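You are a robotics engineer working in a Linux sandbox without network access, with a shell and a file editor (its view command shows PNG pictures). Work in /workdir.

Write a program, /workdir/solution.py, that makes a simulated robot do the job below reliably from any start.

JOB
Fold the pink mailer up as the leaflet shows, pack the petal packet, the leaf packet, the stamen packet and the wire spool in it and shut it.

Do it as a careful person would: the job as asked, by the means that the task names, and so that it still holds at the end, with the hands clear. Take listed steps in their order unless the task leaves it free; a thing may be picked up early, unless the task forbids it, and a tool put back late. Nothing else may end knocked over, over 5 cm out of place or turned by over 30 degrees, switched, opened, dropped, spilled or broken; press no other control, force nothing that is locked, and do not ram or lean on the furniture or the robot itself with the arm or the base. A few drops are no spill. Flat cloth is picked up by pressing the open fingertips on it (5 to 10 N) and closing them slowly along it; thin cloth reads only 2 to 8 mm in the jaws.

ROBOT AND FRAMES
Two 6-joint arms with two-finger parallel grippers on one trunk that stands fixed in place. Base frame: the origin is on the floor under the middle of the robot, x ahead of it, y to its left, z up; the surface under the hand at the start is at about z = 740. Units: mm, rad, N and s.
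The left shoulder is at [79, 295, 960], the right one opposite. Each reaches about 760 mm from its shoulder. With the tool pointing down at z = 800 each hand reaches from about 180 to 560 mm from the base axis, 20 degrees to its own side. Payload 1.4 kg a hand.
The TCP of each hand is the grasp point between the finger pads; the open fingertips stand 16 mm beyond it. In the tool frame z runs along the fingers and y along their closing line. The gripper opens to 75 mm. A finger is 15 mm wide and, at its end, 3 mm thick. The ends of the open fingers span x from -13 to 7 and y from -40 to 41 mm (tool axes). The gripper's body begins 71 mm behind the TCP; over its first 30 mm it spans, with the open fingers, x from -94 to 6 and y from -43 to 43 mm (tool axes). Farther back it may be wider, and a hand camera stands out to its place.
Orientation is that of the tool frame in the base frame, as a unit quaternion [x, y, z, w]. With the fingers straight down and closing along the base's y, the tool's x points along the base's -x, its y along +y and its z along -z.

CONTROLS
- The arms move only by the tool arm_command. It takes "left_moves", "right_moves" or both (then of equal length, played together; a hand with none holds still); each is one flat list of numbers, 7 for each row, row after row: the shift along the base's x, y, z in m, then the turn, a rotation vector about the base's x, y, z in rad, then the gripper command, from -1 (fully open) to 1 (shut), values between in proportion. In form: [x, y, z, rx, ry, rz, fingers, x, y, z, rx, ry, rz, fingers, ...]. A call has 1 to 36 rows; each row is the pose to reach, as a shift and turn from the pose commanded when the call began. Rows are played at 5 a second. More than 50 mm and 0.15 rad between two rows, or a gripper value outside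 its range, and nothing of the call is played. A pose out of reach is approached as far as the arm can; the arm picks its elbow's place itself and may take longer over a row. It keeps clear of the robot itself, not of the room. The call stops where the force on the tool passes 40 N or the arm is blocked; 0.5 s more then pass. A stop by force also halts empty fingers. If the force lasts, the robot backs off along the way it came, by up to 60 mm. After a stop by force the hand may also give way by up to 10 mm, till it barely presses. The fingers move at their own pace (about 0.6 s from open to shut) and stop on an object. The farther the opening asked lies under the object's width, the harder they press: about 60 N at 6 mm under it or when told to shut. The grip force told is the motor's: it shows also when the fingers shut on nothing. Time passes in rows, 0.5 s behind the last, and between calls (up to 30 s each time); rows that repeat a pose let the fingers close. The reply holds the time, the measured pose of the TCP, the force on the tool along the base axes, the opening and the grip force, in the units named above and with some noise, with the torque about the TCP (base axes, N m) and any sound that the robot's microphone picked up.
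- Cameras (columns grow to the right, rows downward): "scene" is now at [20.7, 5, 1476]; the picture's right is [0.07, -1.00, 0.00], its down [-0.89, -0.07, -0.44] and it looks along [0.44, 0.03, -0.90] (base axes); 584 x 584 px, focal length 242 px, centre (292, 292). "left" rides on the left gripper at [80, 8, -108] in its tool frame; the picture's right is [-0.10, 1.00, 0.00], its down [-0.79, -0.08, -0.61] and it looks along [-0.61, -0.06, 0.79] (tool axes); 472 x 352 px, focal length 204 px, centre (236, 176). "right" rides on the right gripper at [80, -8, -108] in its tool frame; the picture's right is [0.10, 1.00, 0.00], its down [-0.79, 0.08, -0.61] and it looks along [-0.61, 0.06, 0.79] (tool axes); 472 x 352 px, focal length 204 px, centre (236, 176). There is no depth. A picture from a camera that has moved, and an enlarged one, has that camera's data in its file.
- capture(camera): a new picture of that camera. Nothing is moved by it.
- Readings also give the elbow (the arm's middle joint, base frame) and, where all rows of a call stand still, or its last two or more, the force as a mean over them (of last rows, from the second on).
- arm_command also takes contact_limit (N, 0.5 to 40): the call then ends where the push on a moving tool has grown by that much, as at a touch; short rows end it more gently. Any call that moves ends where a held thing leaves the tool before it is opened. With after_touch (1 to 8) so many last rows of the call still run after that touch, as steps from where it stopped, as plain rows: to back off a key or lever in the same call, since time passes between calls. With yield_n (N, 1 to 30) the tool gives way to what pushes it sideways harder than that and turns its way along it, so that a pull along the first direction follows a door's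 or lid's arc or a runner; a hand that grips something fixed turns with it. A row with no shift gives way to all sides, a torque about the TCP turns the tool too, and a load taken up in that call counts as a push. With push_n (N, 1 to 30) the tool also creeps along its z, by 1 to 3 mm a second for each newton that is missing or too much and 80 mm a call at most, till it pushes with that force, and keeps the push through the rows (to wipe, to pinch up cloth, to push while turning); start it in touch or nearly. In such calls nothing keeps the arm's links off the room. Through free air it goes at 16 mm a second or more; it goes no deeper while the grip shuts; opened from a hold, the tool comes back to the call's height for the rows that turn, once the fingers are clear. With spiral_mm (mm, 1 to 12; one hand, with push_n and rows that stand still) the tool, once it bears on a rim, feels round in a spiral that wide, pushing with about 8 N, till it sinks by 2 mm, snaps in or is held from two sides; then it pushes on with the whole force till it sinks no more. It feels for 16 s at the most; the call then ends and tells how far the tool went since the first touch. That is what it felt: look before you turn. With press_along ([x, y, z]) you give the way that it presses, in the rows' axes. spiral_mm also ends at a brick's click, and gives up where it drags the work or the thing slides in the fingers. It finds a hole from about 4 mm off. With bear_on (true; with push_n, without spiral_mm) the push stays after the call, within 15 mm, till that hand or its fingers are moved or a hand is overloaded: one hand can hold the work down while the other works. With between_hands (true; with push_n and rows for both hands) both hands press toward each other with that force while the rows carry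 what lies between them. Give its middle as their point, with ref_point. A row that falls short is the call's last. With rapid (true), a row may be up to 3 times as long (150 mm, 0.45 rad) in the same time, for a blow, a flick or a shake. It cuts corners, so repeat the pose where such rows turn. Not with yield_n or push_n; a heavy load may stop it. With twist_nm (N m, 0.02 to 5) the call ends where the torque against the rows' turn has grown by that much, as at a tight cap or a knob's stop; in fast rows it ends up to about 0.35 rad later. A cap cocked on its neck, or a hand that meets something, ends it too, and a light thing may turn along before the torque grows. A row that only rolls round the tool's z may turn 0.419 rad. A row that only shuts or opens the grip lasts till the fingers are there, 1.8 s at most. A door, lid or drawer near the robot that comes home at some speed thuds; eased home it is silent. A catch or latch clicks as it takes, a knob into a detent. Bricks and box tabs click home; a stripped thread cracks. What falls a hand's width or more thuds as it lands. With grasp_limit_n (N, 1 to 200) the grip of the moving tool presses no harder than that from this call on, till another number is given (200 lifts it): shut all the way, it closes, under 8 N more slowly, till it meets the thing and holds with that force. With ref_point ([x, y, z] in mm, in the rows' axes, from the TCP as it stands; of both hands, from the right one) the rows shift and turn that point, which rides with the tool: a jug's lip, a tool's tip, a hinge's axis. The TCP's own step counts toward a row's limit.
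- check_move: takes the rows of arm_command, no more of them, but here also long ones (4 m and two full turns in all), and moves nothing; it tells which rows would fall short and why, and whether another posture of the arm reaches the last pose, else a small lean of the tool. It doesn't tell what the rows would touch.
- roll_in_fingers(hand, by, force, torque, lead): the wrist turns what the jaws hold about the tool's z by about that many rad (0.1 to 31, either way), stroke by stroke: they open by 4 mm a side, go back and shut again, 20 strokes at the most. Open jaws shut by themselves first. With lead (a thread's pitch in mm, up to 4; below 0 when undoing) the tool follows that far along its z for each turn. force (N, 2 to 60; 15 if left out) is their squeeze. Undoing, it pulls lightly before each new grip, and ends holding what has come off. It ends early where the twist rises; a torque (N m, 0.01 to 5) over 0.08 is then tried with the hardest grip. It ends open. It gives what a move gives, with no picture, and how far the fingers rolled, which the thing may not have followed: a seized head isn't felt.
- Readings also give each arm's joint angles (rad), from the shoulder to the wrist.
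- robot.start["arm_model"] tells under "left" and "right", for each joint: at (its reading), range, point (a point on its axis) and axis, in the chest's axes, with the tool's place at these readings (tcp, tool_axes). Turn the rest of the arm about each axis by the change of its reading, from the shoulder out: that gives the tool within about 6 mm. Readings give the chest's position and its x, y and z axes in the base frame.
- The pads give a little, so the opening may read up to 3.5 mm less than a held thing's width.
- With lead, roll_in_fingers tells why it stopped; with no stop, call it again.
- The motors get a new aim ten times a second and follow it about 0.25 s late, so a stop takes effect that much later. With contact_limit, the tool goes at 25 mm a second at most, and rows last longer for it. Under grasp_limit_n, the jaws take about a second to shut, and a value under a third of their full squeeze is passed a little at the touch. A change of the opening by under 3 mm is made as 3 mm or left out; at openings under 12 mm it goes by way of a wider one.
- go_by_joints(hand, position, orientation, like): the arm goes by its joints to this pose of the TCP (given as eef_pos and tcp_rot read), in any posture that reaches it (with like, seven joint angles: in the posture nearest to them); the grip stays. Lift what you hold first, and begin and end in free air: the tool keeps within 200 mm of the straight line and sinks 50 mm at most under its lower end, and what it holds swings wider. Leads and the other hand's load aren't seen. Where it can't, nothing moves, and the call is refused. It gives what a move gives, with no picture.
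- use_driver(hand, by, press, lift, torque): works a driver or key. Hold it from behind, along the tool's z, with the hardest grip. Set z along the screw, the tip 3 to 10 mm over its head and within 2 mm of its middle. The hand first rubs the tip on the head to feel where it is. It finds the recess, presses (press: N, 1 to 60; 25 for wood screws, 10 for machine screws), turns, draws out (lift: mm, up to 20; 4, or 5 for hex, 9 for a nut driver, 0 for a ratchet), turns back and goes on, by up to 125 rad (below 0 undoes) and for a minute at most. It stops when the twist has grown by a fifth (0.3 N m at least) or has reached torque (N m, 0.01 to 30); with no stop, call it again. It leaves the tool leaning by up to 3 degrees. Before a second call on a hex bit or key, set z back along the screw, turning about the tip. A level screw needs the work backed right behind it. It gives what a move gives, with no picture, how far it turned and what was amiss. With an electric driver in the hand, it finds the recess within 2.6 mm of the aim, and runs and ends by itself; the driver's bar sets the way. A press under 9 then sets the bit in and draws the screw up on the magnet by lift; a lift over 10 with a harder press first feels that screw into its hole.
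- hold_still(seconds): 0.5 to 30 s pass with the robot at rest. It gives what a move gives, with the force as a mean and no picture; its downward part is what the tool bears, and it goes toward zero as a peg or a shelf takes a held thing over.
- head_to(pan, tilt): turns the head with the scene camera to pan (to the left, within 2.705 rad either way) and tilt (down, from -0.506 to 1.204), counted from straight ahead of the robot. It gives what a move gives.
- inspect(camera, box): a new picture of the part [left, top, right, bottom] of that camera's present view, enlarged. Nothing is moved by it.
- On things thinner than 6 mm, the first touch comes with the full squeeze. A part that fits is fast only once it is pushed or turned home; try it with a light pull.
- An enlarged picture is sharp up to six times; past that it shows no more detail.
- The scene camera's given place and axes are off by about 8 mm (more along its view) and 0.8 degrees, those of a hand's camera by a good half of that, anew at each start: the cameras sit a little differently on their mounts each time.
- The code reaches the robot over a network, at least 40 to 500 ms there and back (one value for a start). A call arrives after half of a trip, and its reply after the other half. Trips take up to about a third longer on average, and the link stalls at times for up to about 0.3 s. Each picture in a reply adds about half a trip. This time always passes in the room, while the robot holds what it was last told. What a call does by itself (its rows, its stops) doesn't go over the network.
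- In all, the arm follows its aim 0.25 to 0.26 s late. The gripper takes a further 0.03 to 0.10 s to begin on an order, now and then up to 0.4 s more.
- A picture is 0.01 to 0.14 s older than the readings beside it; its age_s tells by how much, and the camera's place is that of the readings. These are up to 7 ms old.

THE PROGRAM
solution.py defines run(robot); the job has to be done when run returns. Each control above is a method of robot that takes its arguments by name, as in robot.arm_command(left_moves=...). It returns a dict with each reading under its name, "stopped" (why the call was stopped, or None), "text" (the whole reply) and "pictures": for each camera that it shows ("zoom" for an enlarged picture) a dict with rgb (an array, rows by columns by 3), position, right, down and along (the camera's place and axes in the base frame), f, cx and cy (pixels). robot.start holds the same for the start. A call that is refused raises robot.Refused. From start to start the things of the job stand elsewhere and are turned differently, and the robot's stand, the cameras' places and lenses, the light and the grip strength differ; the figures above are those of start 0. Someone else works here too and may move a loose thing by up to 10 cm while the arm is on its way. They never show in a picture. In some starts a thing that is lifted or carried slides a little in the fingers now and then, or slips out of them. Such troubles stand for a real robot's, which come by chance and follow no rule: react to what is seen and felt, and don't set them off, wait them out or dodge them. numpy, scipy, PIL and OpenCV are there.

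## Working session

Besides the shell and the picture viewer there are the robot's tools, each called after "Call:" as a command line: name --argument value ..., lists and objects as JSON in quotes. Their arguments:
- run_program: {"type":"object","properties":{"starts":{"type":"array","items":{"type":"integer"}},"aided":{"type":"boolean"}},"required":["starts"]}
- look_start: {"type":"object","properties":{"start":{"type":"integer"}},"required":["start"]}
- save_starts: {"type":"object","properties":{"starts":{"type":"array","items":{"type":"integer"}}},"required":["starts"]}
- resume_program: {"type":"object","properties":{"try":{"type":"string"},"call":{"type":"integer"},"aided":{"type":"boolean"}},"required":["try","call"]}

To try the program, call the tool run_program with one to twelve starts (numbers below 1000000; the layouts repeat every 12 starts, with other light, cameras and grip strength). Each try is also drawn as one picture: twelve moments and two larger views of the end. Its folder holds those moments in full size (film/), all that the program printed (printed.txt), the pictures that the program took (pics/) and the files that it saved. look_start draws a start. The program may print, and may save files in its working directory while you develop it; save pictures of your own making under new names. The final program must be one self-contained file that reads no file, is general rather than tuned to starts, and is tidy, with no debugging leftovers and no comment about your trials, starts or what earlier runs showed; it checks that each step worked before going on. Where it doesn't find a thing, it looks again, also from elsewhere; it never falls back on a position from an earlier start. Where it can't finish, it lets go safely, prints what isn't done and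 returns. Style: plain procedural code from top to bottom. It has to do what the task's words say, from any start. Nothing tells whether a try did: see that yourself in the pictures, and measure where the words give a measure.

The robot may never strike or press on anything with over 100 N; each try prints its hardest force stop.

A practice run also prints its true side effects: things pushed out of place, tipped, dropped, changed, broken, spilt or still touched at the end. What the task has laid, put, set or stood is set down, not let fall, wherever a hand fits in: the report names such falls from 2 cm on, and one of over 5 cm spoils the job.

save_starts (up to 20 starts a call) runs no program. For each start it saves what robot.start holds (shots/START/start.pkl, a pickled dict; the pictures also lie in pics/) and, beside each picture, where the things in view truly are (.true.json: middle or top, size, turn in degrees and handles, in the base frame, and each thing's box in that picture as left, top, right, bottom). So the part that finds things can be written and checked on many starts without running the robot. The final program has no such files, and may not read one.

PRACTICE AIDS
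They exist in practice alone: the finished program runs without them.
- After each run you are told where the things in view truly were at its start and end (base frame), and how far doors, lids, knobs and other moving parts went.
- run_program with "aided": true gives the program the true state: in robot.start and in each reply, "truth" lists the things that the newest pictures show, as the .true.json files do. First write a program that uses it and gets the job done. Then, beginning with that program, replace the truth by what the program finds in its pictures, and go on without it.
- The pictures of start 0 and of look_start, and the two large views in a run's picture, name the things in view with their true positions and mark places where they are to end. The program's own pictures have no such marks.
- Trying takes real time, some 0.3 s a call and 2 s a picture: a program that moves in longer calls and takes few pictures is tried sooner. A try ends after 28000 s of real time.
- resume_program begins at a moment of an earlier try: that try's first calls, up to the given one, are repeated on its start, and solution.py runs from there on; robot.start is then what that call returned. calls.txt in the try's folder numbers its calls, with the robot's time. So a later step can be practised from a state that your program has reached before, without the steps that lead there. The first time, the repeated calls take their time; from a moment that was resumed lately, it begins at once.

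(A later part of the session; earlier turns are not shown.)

```bash
cd /workdir; cat dev/steps.py
```

```text
def rest(*hands):
    move({h:W(p=V(300,SIDE[h]*330,900),R=hand(),F=(0,0,0),swing=1) for h in hands or HANDS},speed=40)
def rise(h,z):
    """Way point straight above the hand's present place."""
    return W(p=V(*S[h]['p'][:2],max(S[h]['p'][2],TABLE+z)))
def slide_blank(goal):
    """Press two fingertips on the card and carry it to the pose `goal`, by 50 degrees at the most."""
    start=np.array(S['box']); turn=np.clip(wrap(np.degrees(goal[2]-start[2])),-50,50); yaw=start[2]+np.radians(turn)
    pivot=V(0,45,0); c0=B(*pivot); c1=V(goal[0],goal[1],TABLE)+rodr(UP,goal[2])@pivot
    upright=S['ang'].get('back',0)>30
    spot={h:(P(h,150,-5,3) if upright else B(0,15,3)+SIDE[h]*100*cs(90-turn/2)) for h in HANDS}
    R={h:hand(0,SIDE[h]*135,22) for h in HANDS}
    move({h:[W(p=spot[h]+UP*60,R=R[h],g=0,swing=1),W(p=spot[h]+UP*8)] for h in HANDS})
    path={h:[c0+(c1-c0)*t+rot(UP,turn*t)@(spot[h]-c0) for t in np.linspace(0,1,9)] for h in HANDS}
    n=int(max(np.linalg.norm(path[h][1]-path[h][0]) for h in HANDS)/12)+1
    move({h:[W(p=spot[h],n=2),W(F=-UP*3.5,n=2)]+[W(p=b,F=-UP*3.5+1.6*unit(b-a+1e-6),n=n) for a,b in zip(path[h],path[h][1:])]+[W(n=1)] for h in HANDS}); st('slid',*HANDS)
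    move({h:[W(F=(0,0,0),n=2),W(by=UP*50,v=20)] for h in HANDS})
    if 'dry' in S: S['box']=[*(c1-rodr(UP,yaw)@pivot)[:2],yaw]
def place_blank(x,y,lid):
    goal=V(x,y,np.radians(lid-90))
    for _ in range(6):
        if np.linalg.norm(goal[:2]-S['box'][:2])<15 and abs(wrap(psi()-lid))<5: return
        slide_blank(goal); rest(); look('placed')
def arc(hinge,way,t,r,off):
    """(across, height) of a point r mm out on a wall folded by t degrees and `off` mm behind it."""
    c,s=cs(t)[:2]; return hinge+way*(r*c+off*s),1.5+r*s-off*c
def T(az=0,lean_to=0,lean=0): return hand(psi()+az,psi()+lean_to,lean)
def spring(t,length,rest=0):
    """Moment (N mm) of a crease of this length that rests at `rest` degrees and is folded to t."""
    return length*np.radians(np.clip(t-rest,0,17+0.37*max(t-17,0)))
def lower_finger(p,R,g):
    s=np.sign(R[2,1])*g/2; return W(p=p+R[:,1]*s,R=R,g=g,at=[0,-s,0])
def hold(k,p,R,via=(0,0,60),F=16):
    move({k:[W(p=p+D(*via),R=R,g=0,at=(0,0,0),swing=1),W(p=p+UP*3,v=20)]},grasp_limit_n=200)
    move({k:[W(p=p-UP*2,n=2),W(F=-UP*3,n=2),W(F=-UP*F,n=4)]}); st('hold',k)
def front_wall():
    L,Rt=HANDS; pin=B(68,-118-7+75,3)
    def rolled(a,g=75):
        R=rot(D(-1,0),a-2.3)@T(90); return W(p=pin-R[:,1]*np.sign(R[:,1]@D(0,1))*g/2,R=R)
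    w=rolled(0); Rs=T(90,180,68); inner=np.sign(w['R'][:,1]@D(0,1))
    move({Rt:[W(p=w['p']+UP*70,R=w['R'],g=75,swing=1),W(p=w['p']+UP*4,v=20)],L:[W(lower_finger(B(-68,-135,60),Rs,75),swing=1),W(lower_finger(B(-68,-130,8),Rs,75),v=20)]}); st('ready',L,Rt)
    move({Rt:[W(p=w['p'],n=2),W(F=-UP*15,n=3),W(n=1),W(rolled(0,70),g=0,n=6)]},grasp_limit_n=10); st('shut',Rt)
    g=S['last'][Rt+'_opening'] if 'dry' not in S else 66
    move({Rt:[W(rolled(a,g),at=[0,inner*33,0],n=1) for a in(7,14,20)],L:[W(n=4),W(lower_finger(B(-68,-100,8),Rs,75),n=2),W(by=UP*3,n=1)]}); st('under',L,Rt)
    move({Rt:[W(by=D(0,-7,2),g=75,F=(0,0,0),n=4),W(by=D(0,15,50))]}); st('released')
    hold(Rt,B(0,26,3),T(90,-30,25))
    def way(ts,R,g,rest=0):
        return [W(lower_finger(B(-60,*arc(-56.5,-1,t,48,3+(g==0))),R(t),g),F=spring(t,205,rest)/48*D(0,*cs(90-t)[:2]),v=12,ang={'front':t}) for t in ts]
    flat=lambda t:Rs; steep=lambda t:T(90,180,np.clip(180-t,48,55))
    for ts in((25,35,50),(65,80,95)): move({L:way(ts,flat,75)}); st(ts[-1],L,Rt)
    move({L:way((80,65,50),flat,75,50)+[W(lower_finger(B(-60,-125,25),Rs,75)),W(p=B(-60,-125,25),R=steep(0),g=0)]}); st('back',L)
    for ts in((45,65,80,100),(110,120,130),(138,145)): move({L:way(ts,steep,0,50)}); st(ts[-1],L,Rt)
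    zoom(B(0,0,60),400); wait(6); st('held',L,Rt)
    move({L:way((130,115,100,85,70),steep,0,85)+[W(by=D(0,-30,70),ang={})],Rt:[W(n=10),W(F=(0,0,0),n=2),W(by=UP*90,ang={'front':86})]}); st('off')
def front_grip(k,X,t=90,lift=0,F=0):
    """Way point of the hand that has the front wall between its jaws, the wall folded by t degrees."""
    return W(p=B(X,*arc(-56.5,-1,t,24,0))+UP*lift,R=rot(D(1,0),90-t)@T(*S['grip']),at=(0,0,0),F=-UP*F,ang={'skip':1})
def take_front(k,X,*grip):
    S['grip']=grip
    w=front_grip(k,X,min(90,S['ang']['front']+4)); back=-w['R'][:,2]
    move({k:[W(p=w['p']+back*80,R=w['R'],g=60,at=(0,0,0),swing=1),W(p=w['p'],v=20)]})
    move({k:W(g=0,n=5)},grasp_limit_n=40); st('took',k); S['gripX']=unB(where(k)[0])[0]
def box_from_grip(k,t):
    p,R=where(k); y=R[:,1]*np.sign(R[:,1]@D(0,1)); S['box'][2]=np.arctan2(y[1],y[0])-np.pi/2
    S['box'][:2]=(p-D(S['gripX'],arc(-56.5,-1,t,24,0)[0]))[:2]; log('    box from grip',V(*S['box'][:2],np.degrees(S['box'][2])))
def straddle(k,X):
    """Let go of the front wall and pin the floor with the inner finger."""
    R=T(S['grip'][0],0,1); inner=np.sign(R[:,1]@D(0,1))
    move({k:[W(g=56,F=(0,0,0),n=4),W(p=B(X,-56,8),R=R,v=8),W(by=-UP*5,n=2),W(F=-UP*16,at=[0,inner*29,0],n=4)]}); st('hold',k)
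def drop_front(k):
    move({k:[W(F=(0,0,0),n=2),W(g=56,n=3),W(by=-S[k]['R'][:,2]*85,v=20)]})
def back_wall():
    L,Rt=HANDS; no={'skip':1}; X=-15
    take_front(L,X,90); move({L:W(front_grip(L,X,90,110),v=15)})
    S["box"]=[388,48,np.radians(-42-90)]; Rs=T(0,-90,68)
    move({L:W(front_grip(L,X,90,110),v=12)}); st('carried',L)
    move({Rt:[W(lower_finger(B(165,168,70),Rs,75),swing=1),W(lower_finger(B(158,165,6),Rs,75),v=20)]}); st('ready',Rt); 
    move({Rt:[W(lower_finger(B(*p),Rs,75),v=10,ang=no) for p in((112,165,6),(76,160,8))]}); st('under',Rt)
    move({L:W(front_grip(L,X,90),v=15)}); st('put',L); straddle(L,X); zoom(B(0,60,40),450)
    def push(t,r,rest): return (spring(t,205,rest)+24*cs(t)[0])/r*D(0,*cs(90+t)[:2])
    def side(ts,rest=0):
        r=lambda t:np.interp(t,[10,80],[105,80])
        return [W(lower_finger(B(74,*arc(56.5,1,t,r(t),3)),rot(D(1,0),max(0,t-25)*.6)@Rs,75),F=push(t,r(t),rest),v=12,ang={'wingR':15,'back':t}) for t in ts]
    for ts in((20,35,50),(65,80,97)): move({Rt:side(ts)}); st(ts[-1],L,Rt)
    zoom(B(0,0,60),400); wait(2)
    move({Rt:side((80,65,50),55)+[W(by=D(85,0,0),F=(0,0,0),ang={})]}); st('off',Rt); S['ang'].update(back=50,wingR=10,front=75)
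    drop_front(L)
    def behind(ts,rest):
        return [W(p=B(5,*arc(56.5,1,t,92,5)),R=T(45,-45,np.interp(t,[60,85,110,140],[72,64,50,35])),g=0,F=push(t,92,rest)*1.2,v=14,ang={'back':t-3,'lid':9}) for t in ts]
    w=behind([42],99)[0]
    move({Rt:[W(p=B(165,160,60),R=T(30,-60,66),g=0,at=(0,0,0),swing=1),W(p=B(25,185,55),R=w['R']),W(p=w['p'],v=15)],
          L:[W(p=B(-198,-10,90),R=T(0),g=52,at=(0,0,0),swing=1),W(p=B(-198,-10,8),v=20),W(by=-UP*6,n=2),W(F=-UP*20,n=4)]},grasp_limit_n=200); st('behind',L,Rt); zoom(B(0,60,60),450)
    for ts in((55,70,85,100),(110,120,130),(138,146)): move({Rt:behind(ts,47)}); st(ts[-1],L,Rt)
    zoom(B(0,0,60),400); wait(6); st('held',L,Rt)
    move({Rt:behind((135,120,105,90,75),88)+[W(by=D(60,50,10),F=(0,0,0),ang={})]}); st('off',Rt); S['ang'].update(back=88)
    move({L:[W(F=(0,0,0),n=2),W(by=D(-10,0,80))]})
def reachout(R,n,u):
    """How far the shut fingers stand out from their tip along n, over their last u mm."""
    n=R.T@n; return max(abs(n[1])*(3+k/7)+max(6*n[0],-(5+.86*k)*n[0])-k*n[2] for k in(0,u))
def carry(k,X,x,y,lid):
    move({k:W(front_grip(k,X,88,5),n=2)}); S['box']=[x,y,np.radians(lid-90)]
    move({k:[W(front_grip(k,X,88,5),v=14),W(front_grip(k,X,88),n=2),W(F=-UP*8,n=2)]}); S['ang']['front']=88; st('carried',k); box_from_grip(k,88)
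def ear(h,wall):
    s=-SIDE[h]; name=wall+'ear'+h[0].upper(); Y=-86 if wall=='front' else 86
    def way(ts,rest=0,clear=0):
        out=[]
        for t in ts:
            R=H(h,75,90,40) if wall=='front' else H(h,*[np.interp(t,[20,135],e) for e in((15,5),(100,172),(50,45))])
            p=on(name,s*133,Y,0,**{name:t}); n=on(name,s*133,Y,-1,**{name:t})-p
            out.append(W(p=p+n*(1.5+clear+reachout(R,-n,22)),R=R,g=0,at=(0,0,0),F=-n*spring(t,57,rest)/38,v=12,ang={name:t}))
        return out
    w=way([-8],99,10 if wall=='front' else 20)[0]
    move({h:[W(w,by=D(s*60,0,50),swing=1,v=30,ang={}),W(w,by=D(s*30,0,5),ang={}),W(w,v=20,ang={})]},grasp_limit_n=200); st('ready',h)
    for ts in((0,25,50),(70,90),(110,128,138,145)): move({h:way(ts)}); st(ts[-1],h,OTHER[h])
    zoom(B(0,0,40),380); wait(4); st('held',h)
    move({h:way((130,110,90,70),92)+[W(by=D(s*50,-10,30),F=(0,0,0),ang={name:92})]}); S['ang'][name]=92; st('off',h)
def ears(h):
    k=OTHER[h]; X=-SIDE[k]*50
    take_front(k,X,-90*SIDE[k],90*SIDE[k],35); carry(k,X,400,0,0)
    ear(h,'front'); ear(h,'back'); drop_front(k)
def finger(p,R,g,toward):
    """Way point that brings the tip of the finger lying most toward `toward` to p."""
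    s=np.sign(R[:,1]@toward)*g/2; return W(p=p-R[:,1]*s,R=R,g=g,at=[0,s,0])
def riding(h,name,X,Y,phi,flip=1,**ang):
    """Way point of a hand that has a panel between its jaws, coming from its own side and phi degrees toward the panel's far end."""
    s=-SIDE[h]; a={**S['ang'],**ang}; R,t=panel_frame(name,a,S['box'])
    return W(p=t+R@V(s*X,Y,0),R=R@frame(-cs(phi)*V(s,1,0),V(0,0,s*flip)),at=(0,0,0),v=14,ang=a)
def open_wing(h):
    name='wing'+h[0].upper(); a=S['ang']; k=OTHER[h]
    def way(back,lid,wing): return riding(h,name,110,183,35,back=back,lid=lid,**{name:wing})
    carry(k,SIDE[h]*38,390,0,SIDE[h]*20)
    w=way(a['back'],a['lid'],a[name])
    move({h:[W(w,by=-w['R'][:,2]*70,g=70,swing=1,v=30),W(w,v=20)]}); st('ready',h)
    move({h:[W(g=0,n=8,ang={'skip':1})]},grasp_limit_n=12); st('grip',h)
    move({h:[way(90,-5,0),W(way(93,-16,-27),F=D(0,-1)),W(n=10,ang={'skip':1})]}); st('bent',h); a.update({'back':86,'lid':-6,name:-10})
    move({h:[W(way(88,-8,-12),F=(0,0,0)),W(g=50,n=3),W(by=-w['R'][:,2]*75,v=20)]}); st('off',h)
    carry(k,SIDE[h]*38,400,0,0)
def on_inner(h,o,t,i,r,off,Y=-8):
    e=h[0].upper(); s=-SIDE[h]; a={'outer'+e:o,'top'+e:t,'inner'+e:i}; p=on('inner'+e,s*r,Y,0,**a); n=on('inner'+e,s*r,Y,1,**a)-p
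    return p-n*off,n,a
def outer_wall(h):
    k=OTHER[h]; s=-SIDE[h]; e=h[0].upper(); Y=-8; down=W(p=S[k]['p'],R=S[k]['R'])
    Rs=H(h,0,90,68); tilt=rot(D(0,-s),7.5); edge=P(k,98,0)
    move({h:[W(lower_finger(P(h,250,Y,70),Rs,75),swing=1),W(lower_finger(P(h,245,Y,8),Rs,75),v=20)],k:[W(F=(0,0,0),n=2),W(p=edge+tilt@(down['p']-edge),R=tilt@down['R'],n=5)]}); st('ready',h,k)
    move({h:W(lower_finger(P(h,195,Y,10),Rs,75),v=12,ang={'skip':1})})
    move({k:[W(down,n=5),W(F=-UP*12,n=3)]}); st('under',h,k)
    def lift(ts,rest=0):
        out=[]
        for t in ts:
            p,n,a=on_inner(h,min(t,90),max(t-90,0),0,195,3); out.append(W(lower_finger(p,Rs,75),F=n*spring(t,115,rest)/97,v=12,ang=a))
        return out
    move({h:lift((20,35,50,65,80,90,110))}); st(110,h); wait(2)
    move({h:lift((80,60),50)+[W(by=D(s*60,0,0),F=(0,0,0),ang={'outer'+e:48})]}); st('off',h); S['ang']['outer'+e]=48
def inner_wall(h):
    s=-SIDE[h]; e=h[0].upper(); Y=-8
    def over(steps):
        out=[]
        for o,t,i,g,out_lean,F in steps:
            p,n,a=on_inner(h,o,t,i,207,4); R=rot(D(0,s),out_lean)@H(h,0,180,35)
            out.append(W(finger(p,R,g,D(-s,0)),F=n*F,v=10,ang=a))
        return out
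    w=over([(38,0,0,52,38,0)])[0]
    move({h:[W(w,by=D(s*45,0,10),swing=1,v=25,ang={}),W(w,v=15,ang={})]},grasp_limit_n=200); st('ready',h)
    for steps in([(55,0,0,52,32,.3),(72,0,0,52,22,.6),(90,0,0,52,12,1),(90,25,15,52,5,2),(90,45,30,52,0,2),(90,60,45,52,0,2)],[(90,75,50,52,0,2),(90,80,60,44,0,2),(90,80,75,34,0,2),(90,80,86,26,0,2)]):
        move({h:over(steps)}); st(steps[-1][:3],h)
    seat_wall(h)
def seat_wall(h):
    s=-SIDE[h]; e=h[0].upper(); Y=-8; no={'skip':1}
    move({h:[W(p=P(h,95,Y,30),R=H(h,0,180,35),g=18,F=(0,0,0),at=(0,0,0),n=2,ang=no),W(by=UP*4,g=0,n=3,ang=no),W(n=8,ang=no)]},grasp_limit_n=40); st('pinch',h)
    move({h:[W(g=15,n=2,ang=no),W(g=0,n=7,ang=no),W(by=-UP*8,F=-UP*16,n=8,ang=no),W(n=3,ang=no)]},grasp_limit_n=9); st('slid',h); log(S['last'][h+'_finger_force']); S['ang'].update({'outer'+e:90,'top'+e:80,'inner'+e:100})
    R=H(h,-90,90,10)
    move({h:[W(F=(0,0,0),n=2,ang={'skip':1}),W(g=40,n=3),W(by=-S[h]['R'][:,2]*70,v=20)]}); st('off',h); drop_front(OTHER[h]); rest(OTHER[h])
    move({h:[W(p=P(h,93,-20,95),R=R,g=16,swing=1),W(p=P(h,93,-20,70),v=15)]},grasp_limit_n=200); st('off',h)
    r=move({h:[W(p=P(h,93,-20,65),n=2),W(F=-UP*10,n=3),W(F=-UP*28,n=8),W(n=2)]}); st('press',h)
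    move({h:[W(F=(0,0,0),n=3),W(by=UP*50,v=20)]})
def hold_front(k):
    take_front(k,SIDE[k]*-38,-90*SIDE[k],90*SIDE[k],35)
def touch(name,X,Y,R,clear=0,F=0,**ang):
    """Way point of shut fingers that touch a panel's outer face at (X, Y) and push with F."""
    p=on(name,X,Y,0,**ang); n=on(name,X,Y,-1,**ang)-p
    return W(p=p+n*(1.5+clear+reachout(R,-n,20)),R=R,g=0,at=(0,0,0),F=-n*F,v=12,ang=ang)
def bending(t,length,rest=0):
    """Moment (N mm) that folds a crease of this length, resting at `rest` degrees, on to t."""
    return length*np.clip(np.radians(t-rest+22),0,.58+.004*t)
def fold_tuck():
    L,Rt=HANDS; a=S['ang']; no={'skip':1}
    take_front(Rt,38,90,-90,35); carry(Rt,38,410,-15,-10)
    def way(lid,t,F=0): return W(riding(L,'tuck',62,260,40,lid=lid,tuck=t),F=D(0,F))
    w=way(a['lid'],a['tuck'])
    move({L:[W(w,by=D(-55,0,0),g=60,swing=1,v=30),W(w,v=20)]}); st('ready',L)
    move({L:W(g=0,n=6,ang=no)},grasp_limit_n=40); st('grip',L)
    for steps in([(8,20),(10,45),(0,70,1)],[(-14,93,2),(-28,116,2.8)]): move({L:[W(way(*s),ang=no) for s in steps]}); st(steps[-1],L,Rt)
    zoom(B(0,30,90),350); wait(5)
    move({L:[W(way(-10,90,1),ang=no),W(way(2,66),ang=no),W(g=40,n=3),W(by=-way(2,66)['R'][:,2]*60,v=20)]}); st('off',L); a.update(tuck=66,lid=-3)
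    carry(Rt,38,420,0,0); drop_front(Rt)
def fold_wings():
    L,Rt=HANDS; a=S['ang']; name={h:'wing'+h[0].upper() for h in HANDS}; no={'skip':1}
    def way(h,t,lid,x,phi=32,F=0):
        S['box'][0]=x; return W(riding(h,name[h],125,174,phi,lid=lid,wingL=t,wingR=t),F=-UP*F)
    x=S['box'][0]; w={h:way(h,a[name[h]],a['lid'],x) for h in HANDS}
    move({h:[W(w[h],by=-w[h]['R'][:,2]*50,g=50,swing=1,v=30),W(w[h],v=20)] for h in HANDS}); st('ready',*HANDS)
    move({h:W(g=0,n=6,ang=no) for h in HANDS},grasp_limit_n=25); st('grip',*HANDS); S['box'][1:]=[0,-np.pi/2]
    for steps in([(15,0,x),(35,0,450),(55,0,480)],[(75,2,515),(92,7,535)],[(92,17,535,32,.5),(92,27,535,33,1)]):
        move({h:[W(way(h,*s),n=4,ang=no) for s in steps] for h in HANDS}); st(steps[-1],*HANDS); zoom(B(0,0,70),320)
    a.update(lid=26,wingL=90,wingR=90); R=T(70,-125,35)
    move({L:W(F=-UP*2.5,n=3),Rt:[W(g=22,F=(0,0,0),n=3),W(by=-S[Rt]['R'][:,2]*40,v=15),W(by=D(60,0,30),ang={})]}); st('free',L,Rt)
    def cage(lid,lift=0,F=0): return W(p=on('lid',20,229.6,0,lid=lid)+UP*(lift-1),R=R,g=18,F=-UP*F,v=12,ang={'lid':lid})
    move({Rt:[W(cage(26,40),by=D(60,0,0),swing=1,v=30),cage(26,30),cage(26,3),cage(30,0,2)]}); st('caged',L,Rt); zoom(B(0,0,70),320)
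    move({L:[W(g=22,F=(0,0,0),n=3),W(by=-S[L]['R'][:,2]*40,v=15),W(by=D(-60,0,30),ang={})]}); st('free',L,Rt)
    move({Rt:[cage(38,0,3),cage(47,0,3),cage(57,0,3)]}); st('down',Rt); wait(5); zoom(B(0,0,70),320)
    move({Rt:[W(by=UP*30,F=(0,0,0),v=5),W(by=D(40,0,50))]}); st('off',Rt); a.update(lid=52)
def tuck_in():
    L,Rt=HANDS; a=S['ang']; b,t0=a['lid'],a['tuck']; R=T(90,180,48); R=rot(R[:,1]*np.sign(R[2,1]),15)@R; X=0
    def push(lid,t,F=1,clear=0,g=36,steep=55):
        p=on('tuck',X,263,-1.5,lid=lid,tuck=t); n=on('tuck',X,263,-2.5,lid=lid,tuck=t)-p; tilt=min(t+lid-90,steep)
        return W(finger(p+n*(clear+1.5+3*max(0,n[2]-.6)),R,g,-UP),F=F*bending(t,164,t0)/34*(D(0,cs(tilt)[1])-UP*cs(tilt)[0]),n=3,ang={'lid':lid,'tuck':t})
    def top(lid,g,F):
        p=on('lid',X,209,-1.5,lid=lid); n=on('lid',X,209,-2.5,lid=lid)-p
        return W(finger(p+n,R,g,UP),F=-n*F,n=3,ang={'lid':lid,'tuck':96})
    move({L:[W(p=B(-150,0,85),R=T(90,90,35),g=56,at=(0,0,0),swing=1),W(p=B(-105,0,76),v=20),W(p=B(-91.5,0,74),n=3),W(by=-UP*5,n=2),W(F=-UP*5,n=2),W(F=-UP*22,n=4)],
          Rt:[W(push(b,t0,0,50),swing=1,n=0),W(push(b,t0,0,8),n=0,v=20)]},grasp_limit_n=200); st('pinned',L,Rt); zoom(B(0,0,70),300)
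    for steps in([(b,t0,0),(b+1,80),(b+2,92)],[(46,104),(47,116)],[(54,116,1,0,33,50),(61,114,1,0,33,50),(68,112,1,0,33,50)]):
        move({Rt:[push(*s) for s in steps]}); st(steps[-1],Rt,L); zoom(B(0,0,70),300)
    for steps in([(70,45,2.5),(74,60,3)],[(82,60,3),(90,60,3.5),(92,60,7)]):
        move({Rt:[top(*s) for s in steps]}); st(steps[-1],Rt); zoom(B(0,0,70),300)
    move({L:[W(F=(0,0,0),n=3),W(by=D(-30,0,40))]}); wait(5); st('held',Rt)
    move({Rt:[W(F=(0,0,0),n=3),W(by=D(0,-10,15),v=5),W(by=D(30,-10,70))]}); st('off',Rt)
```

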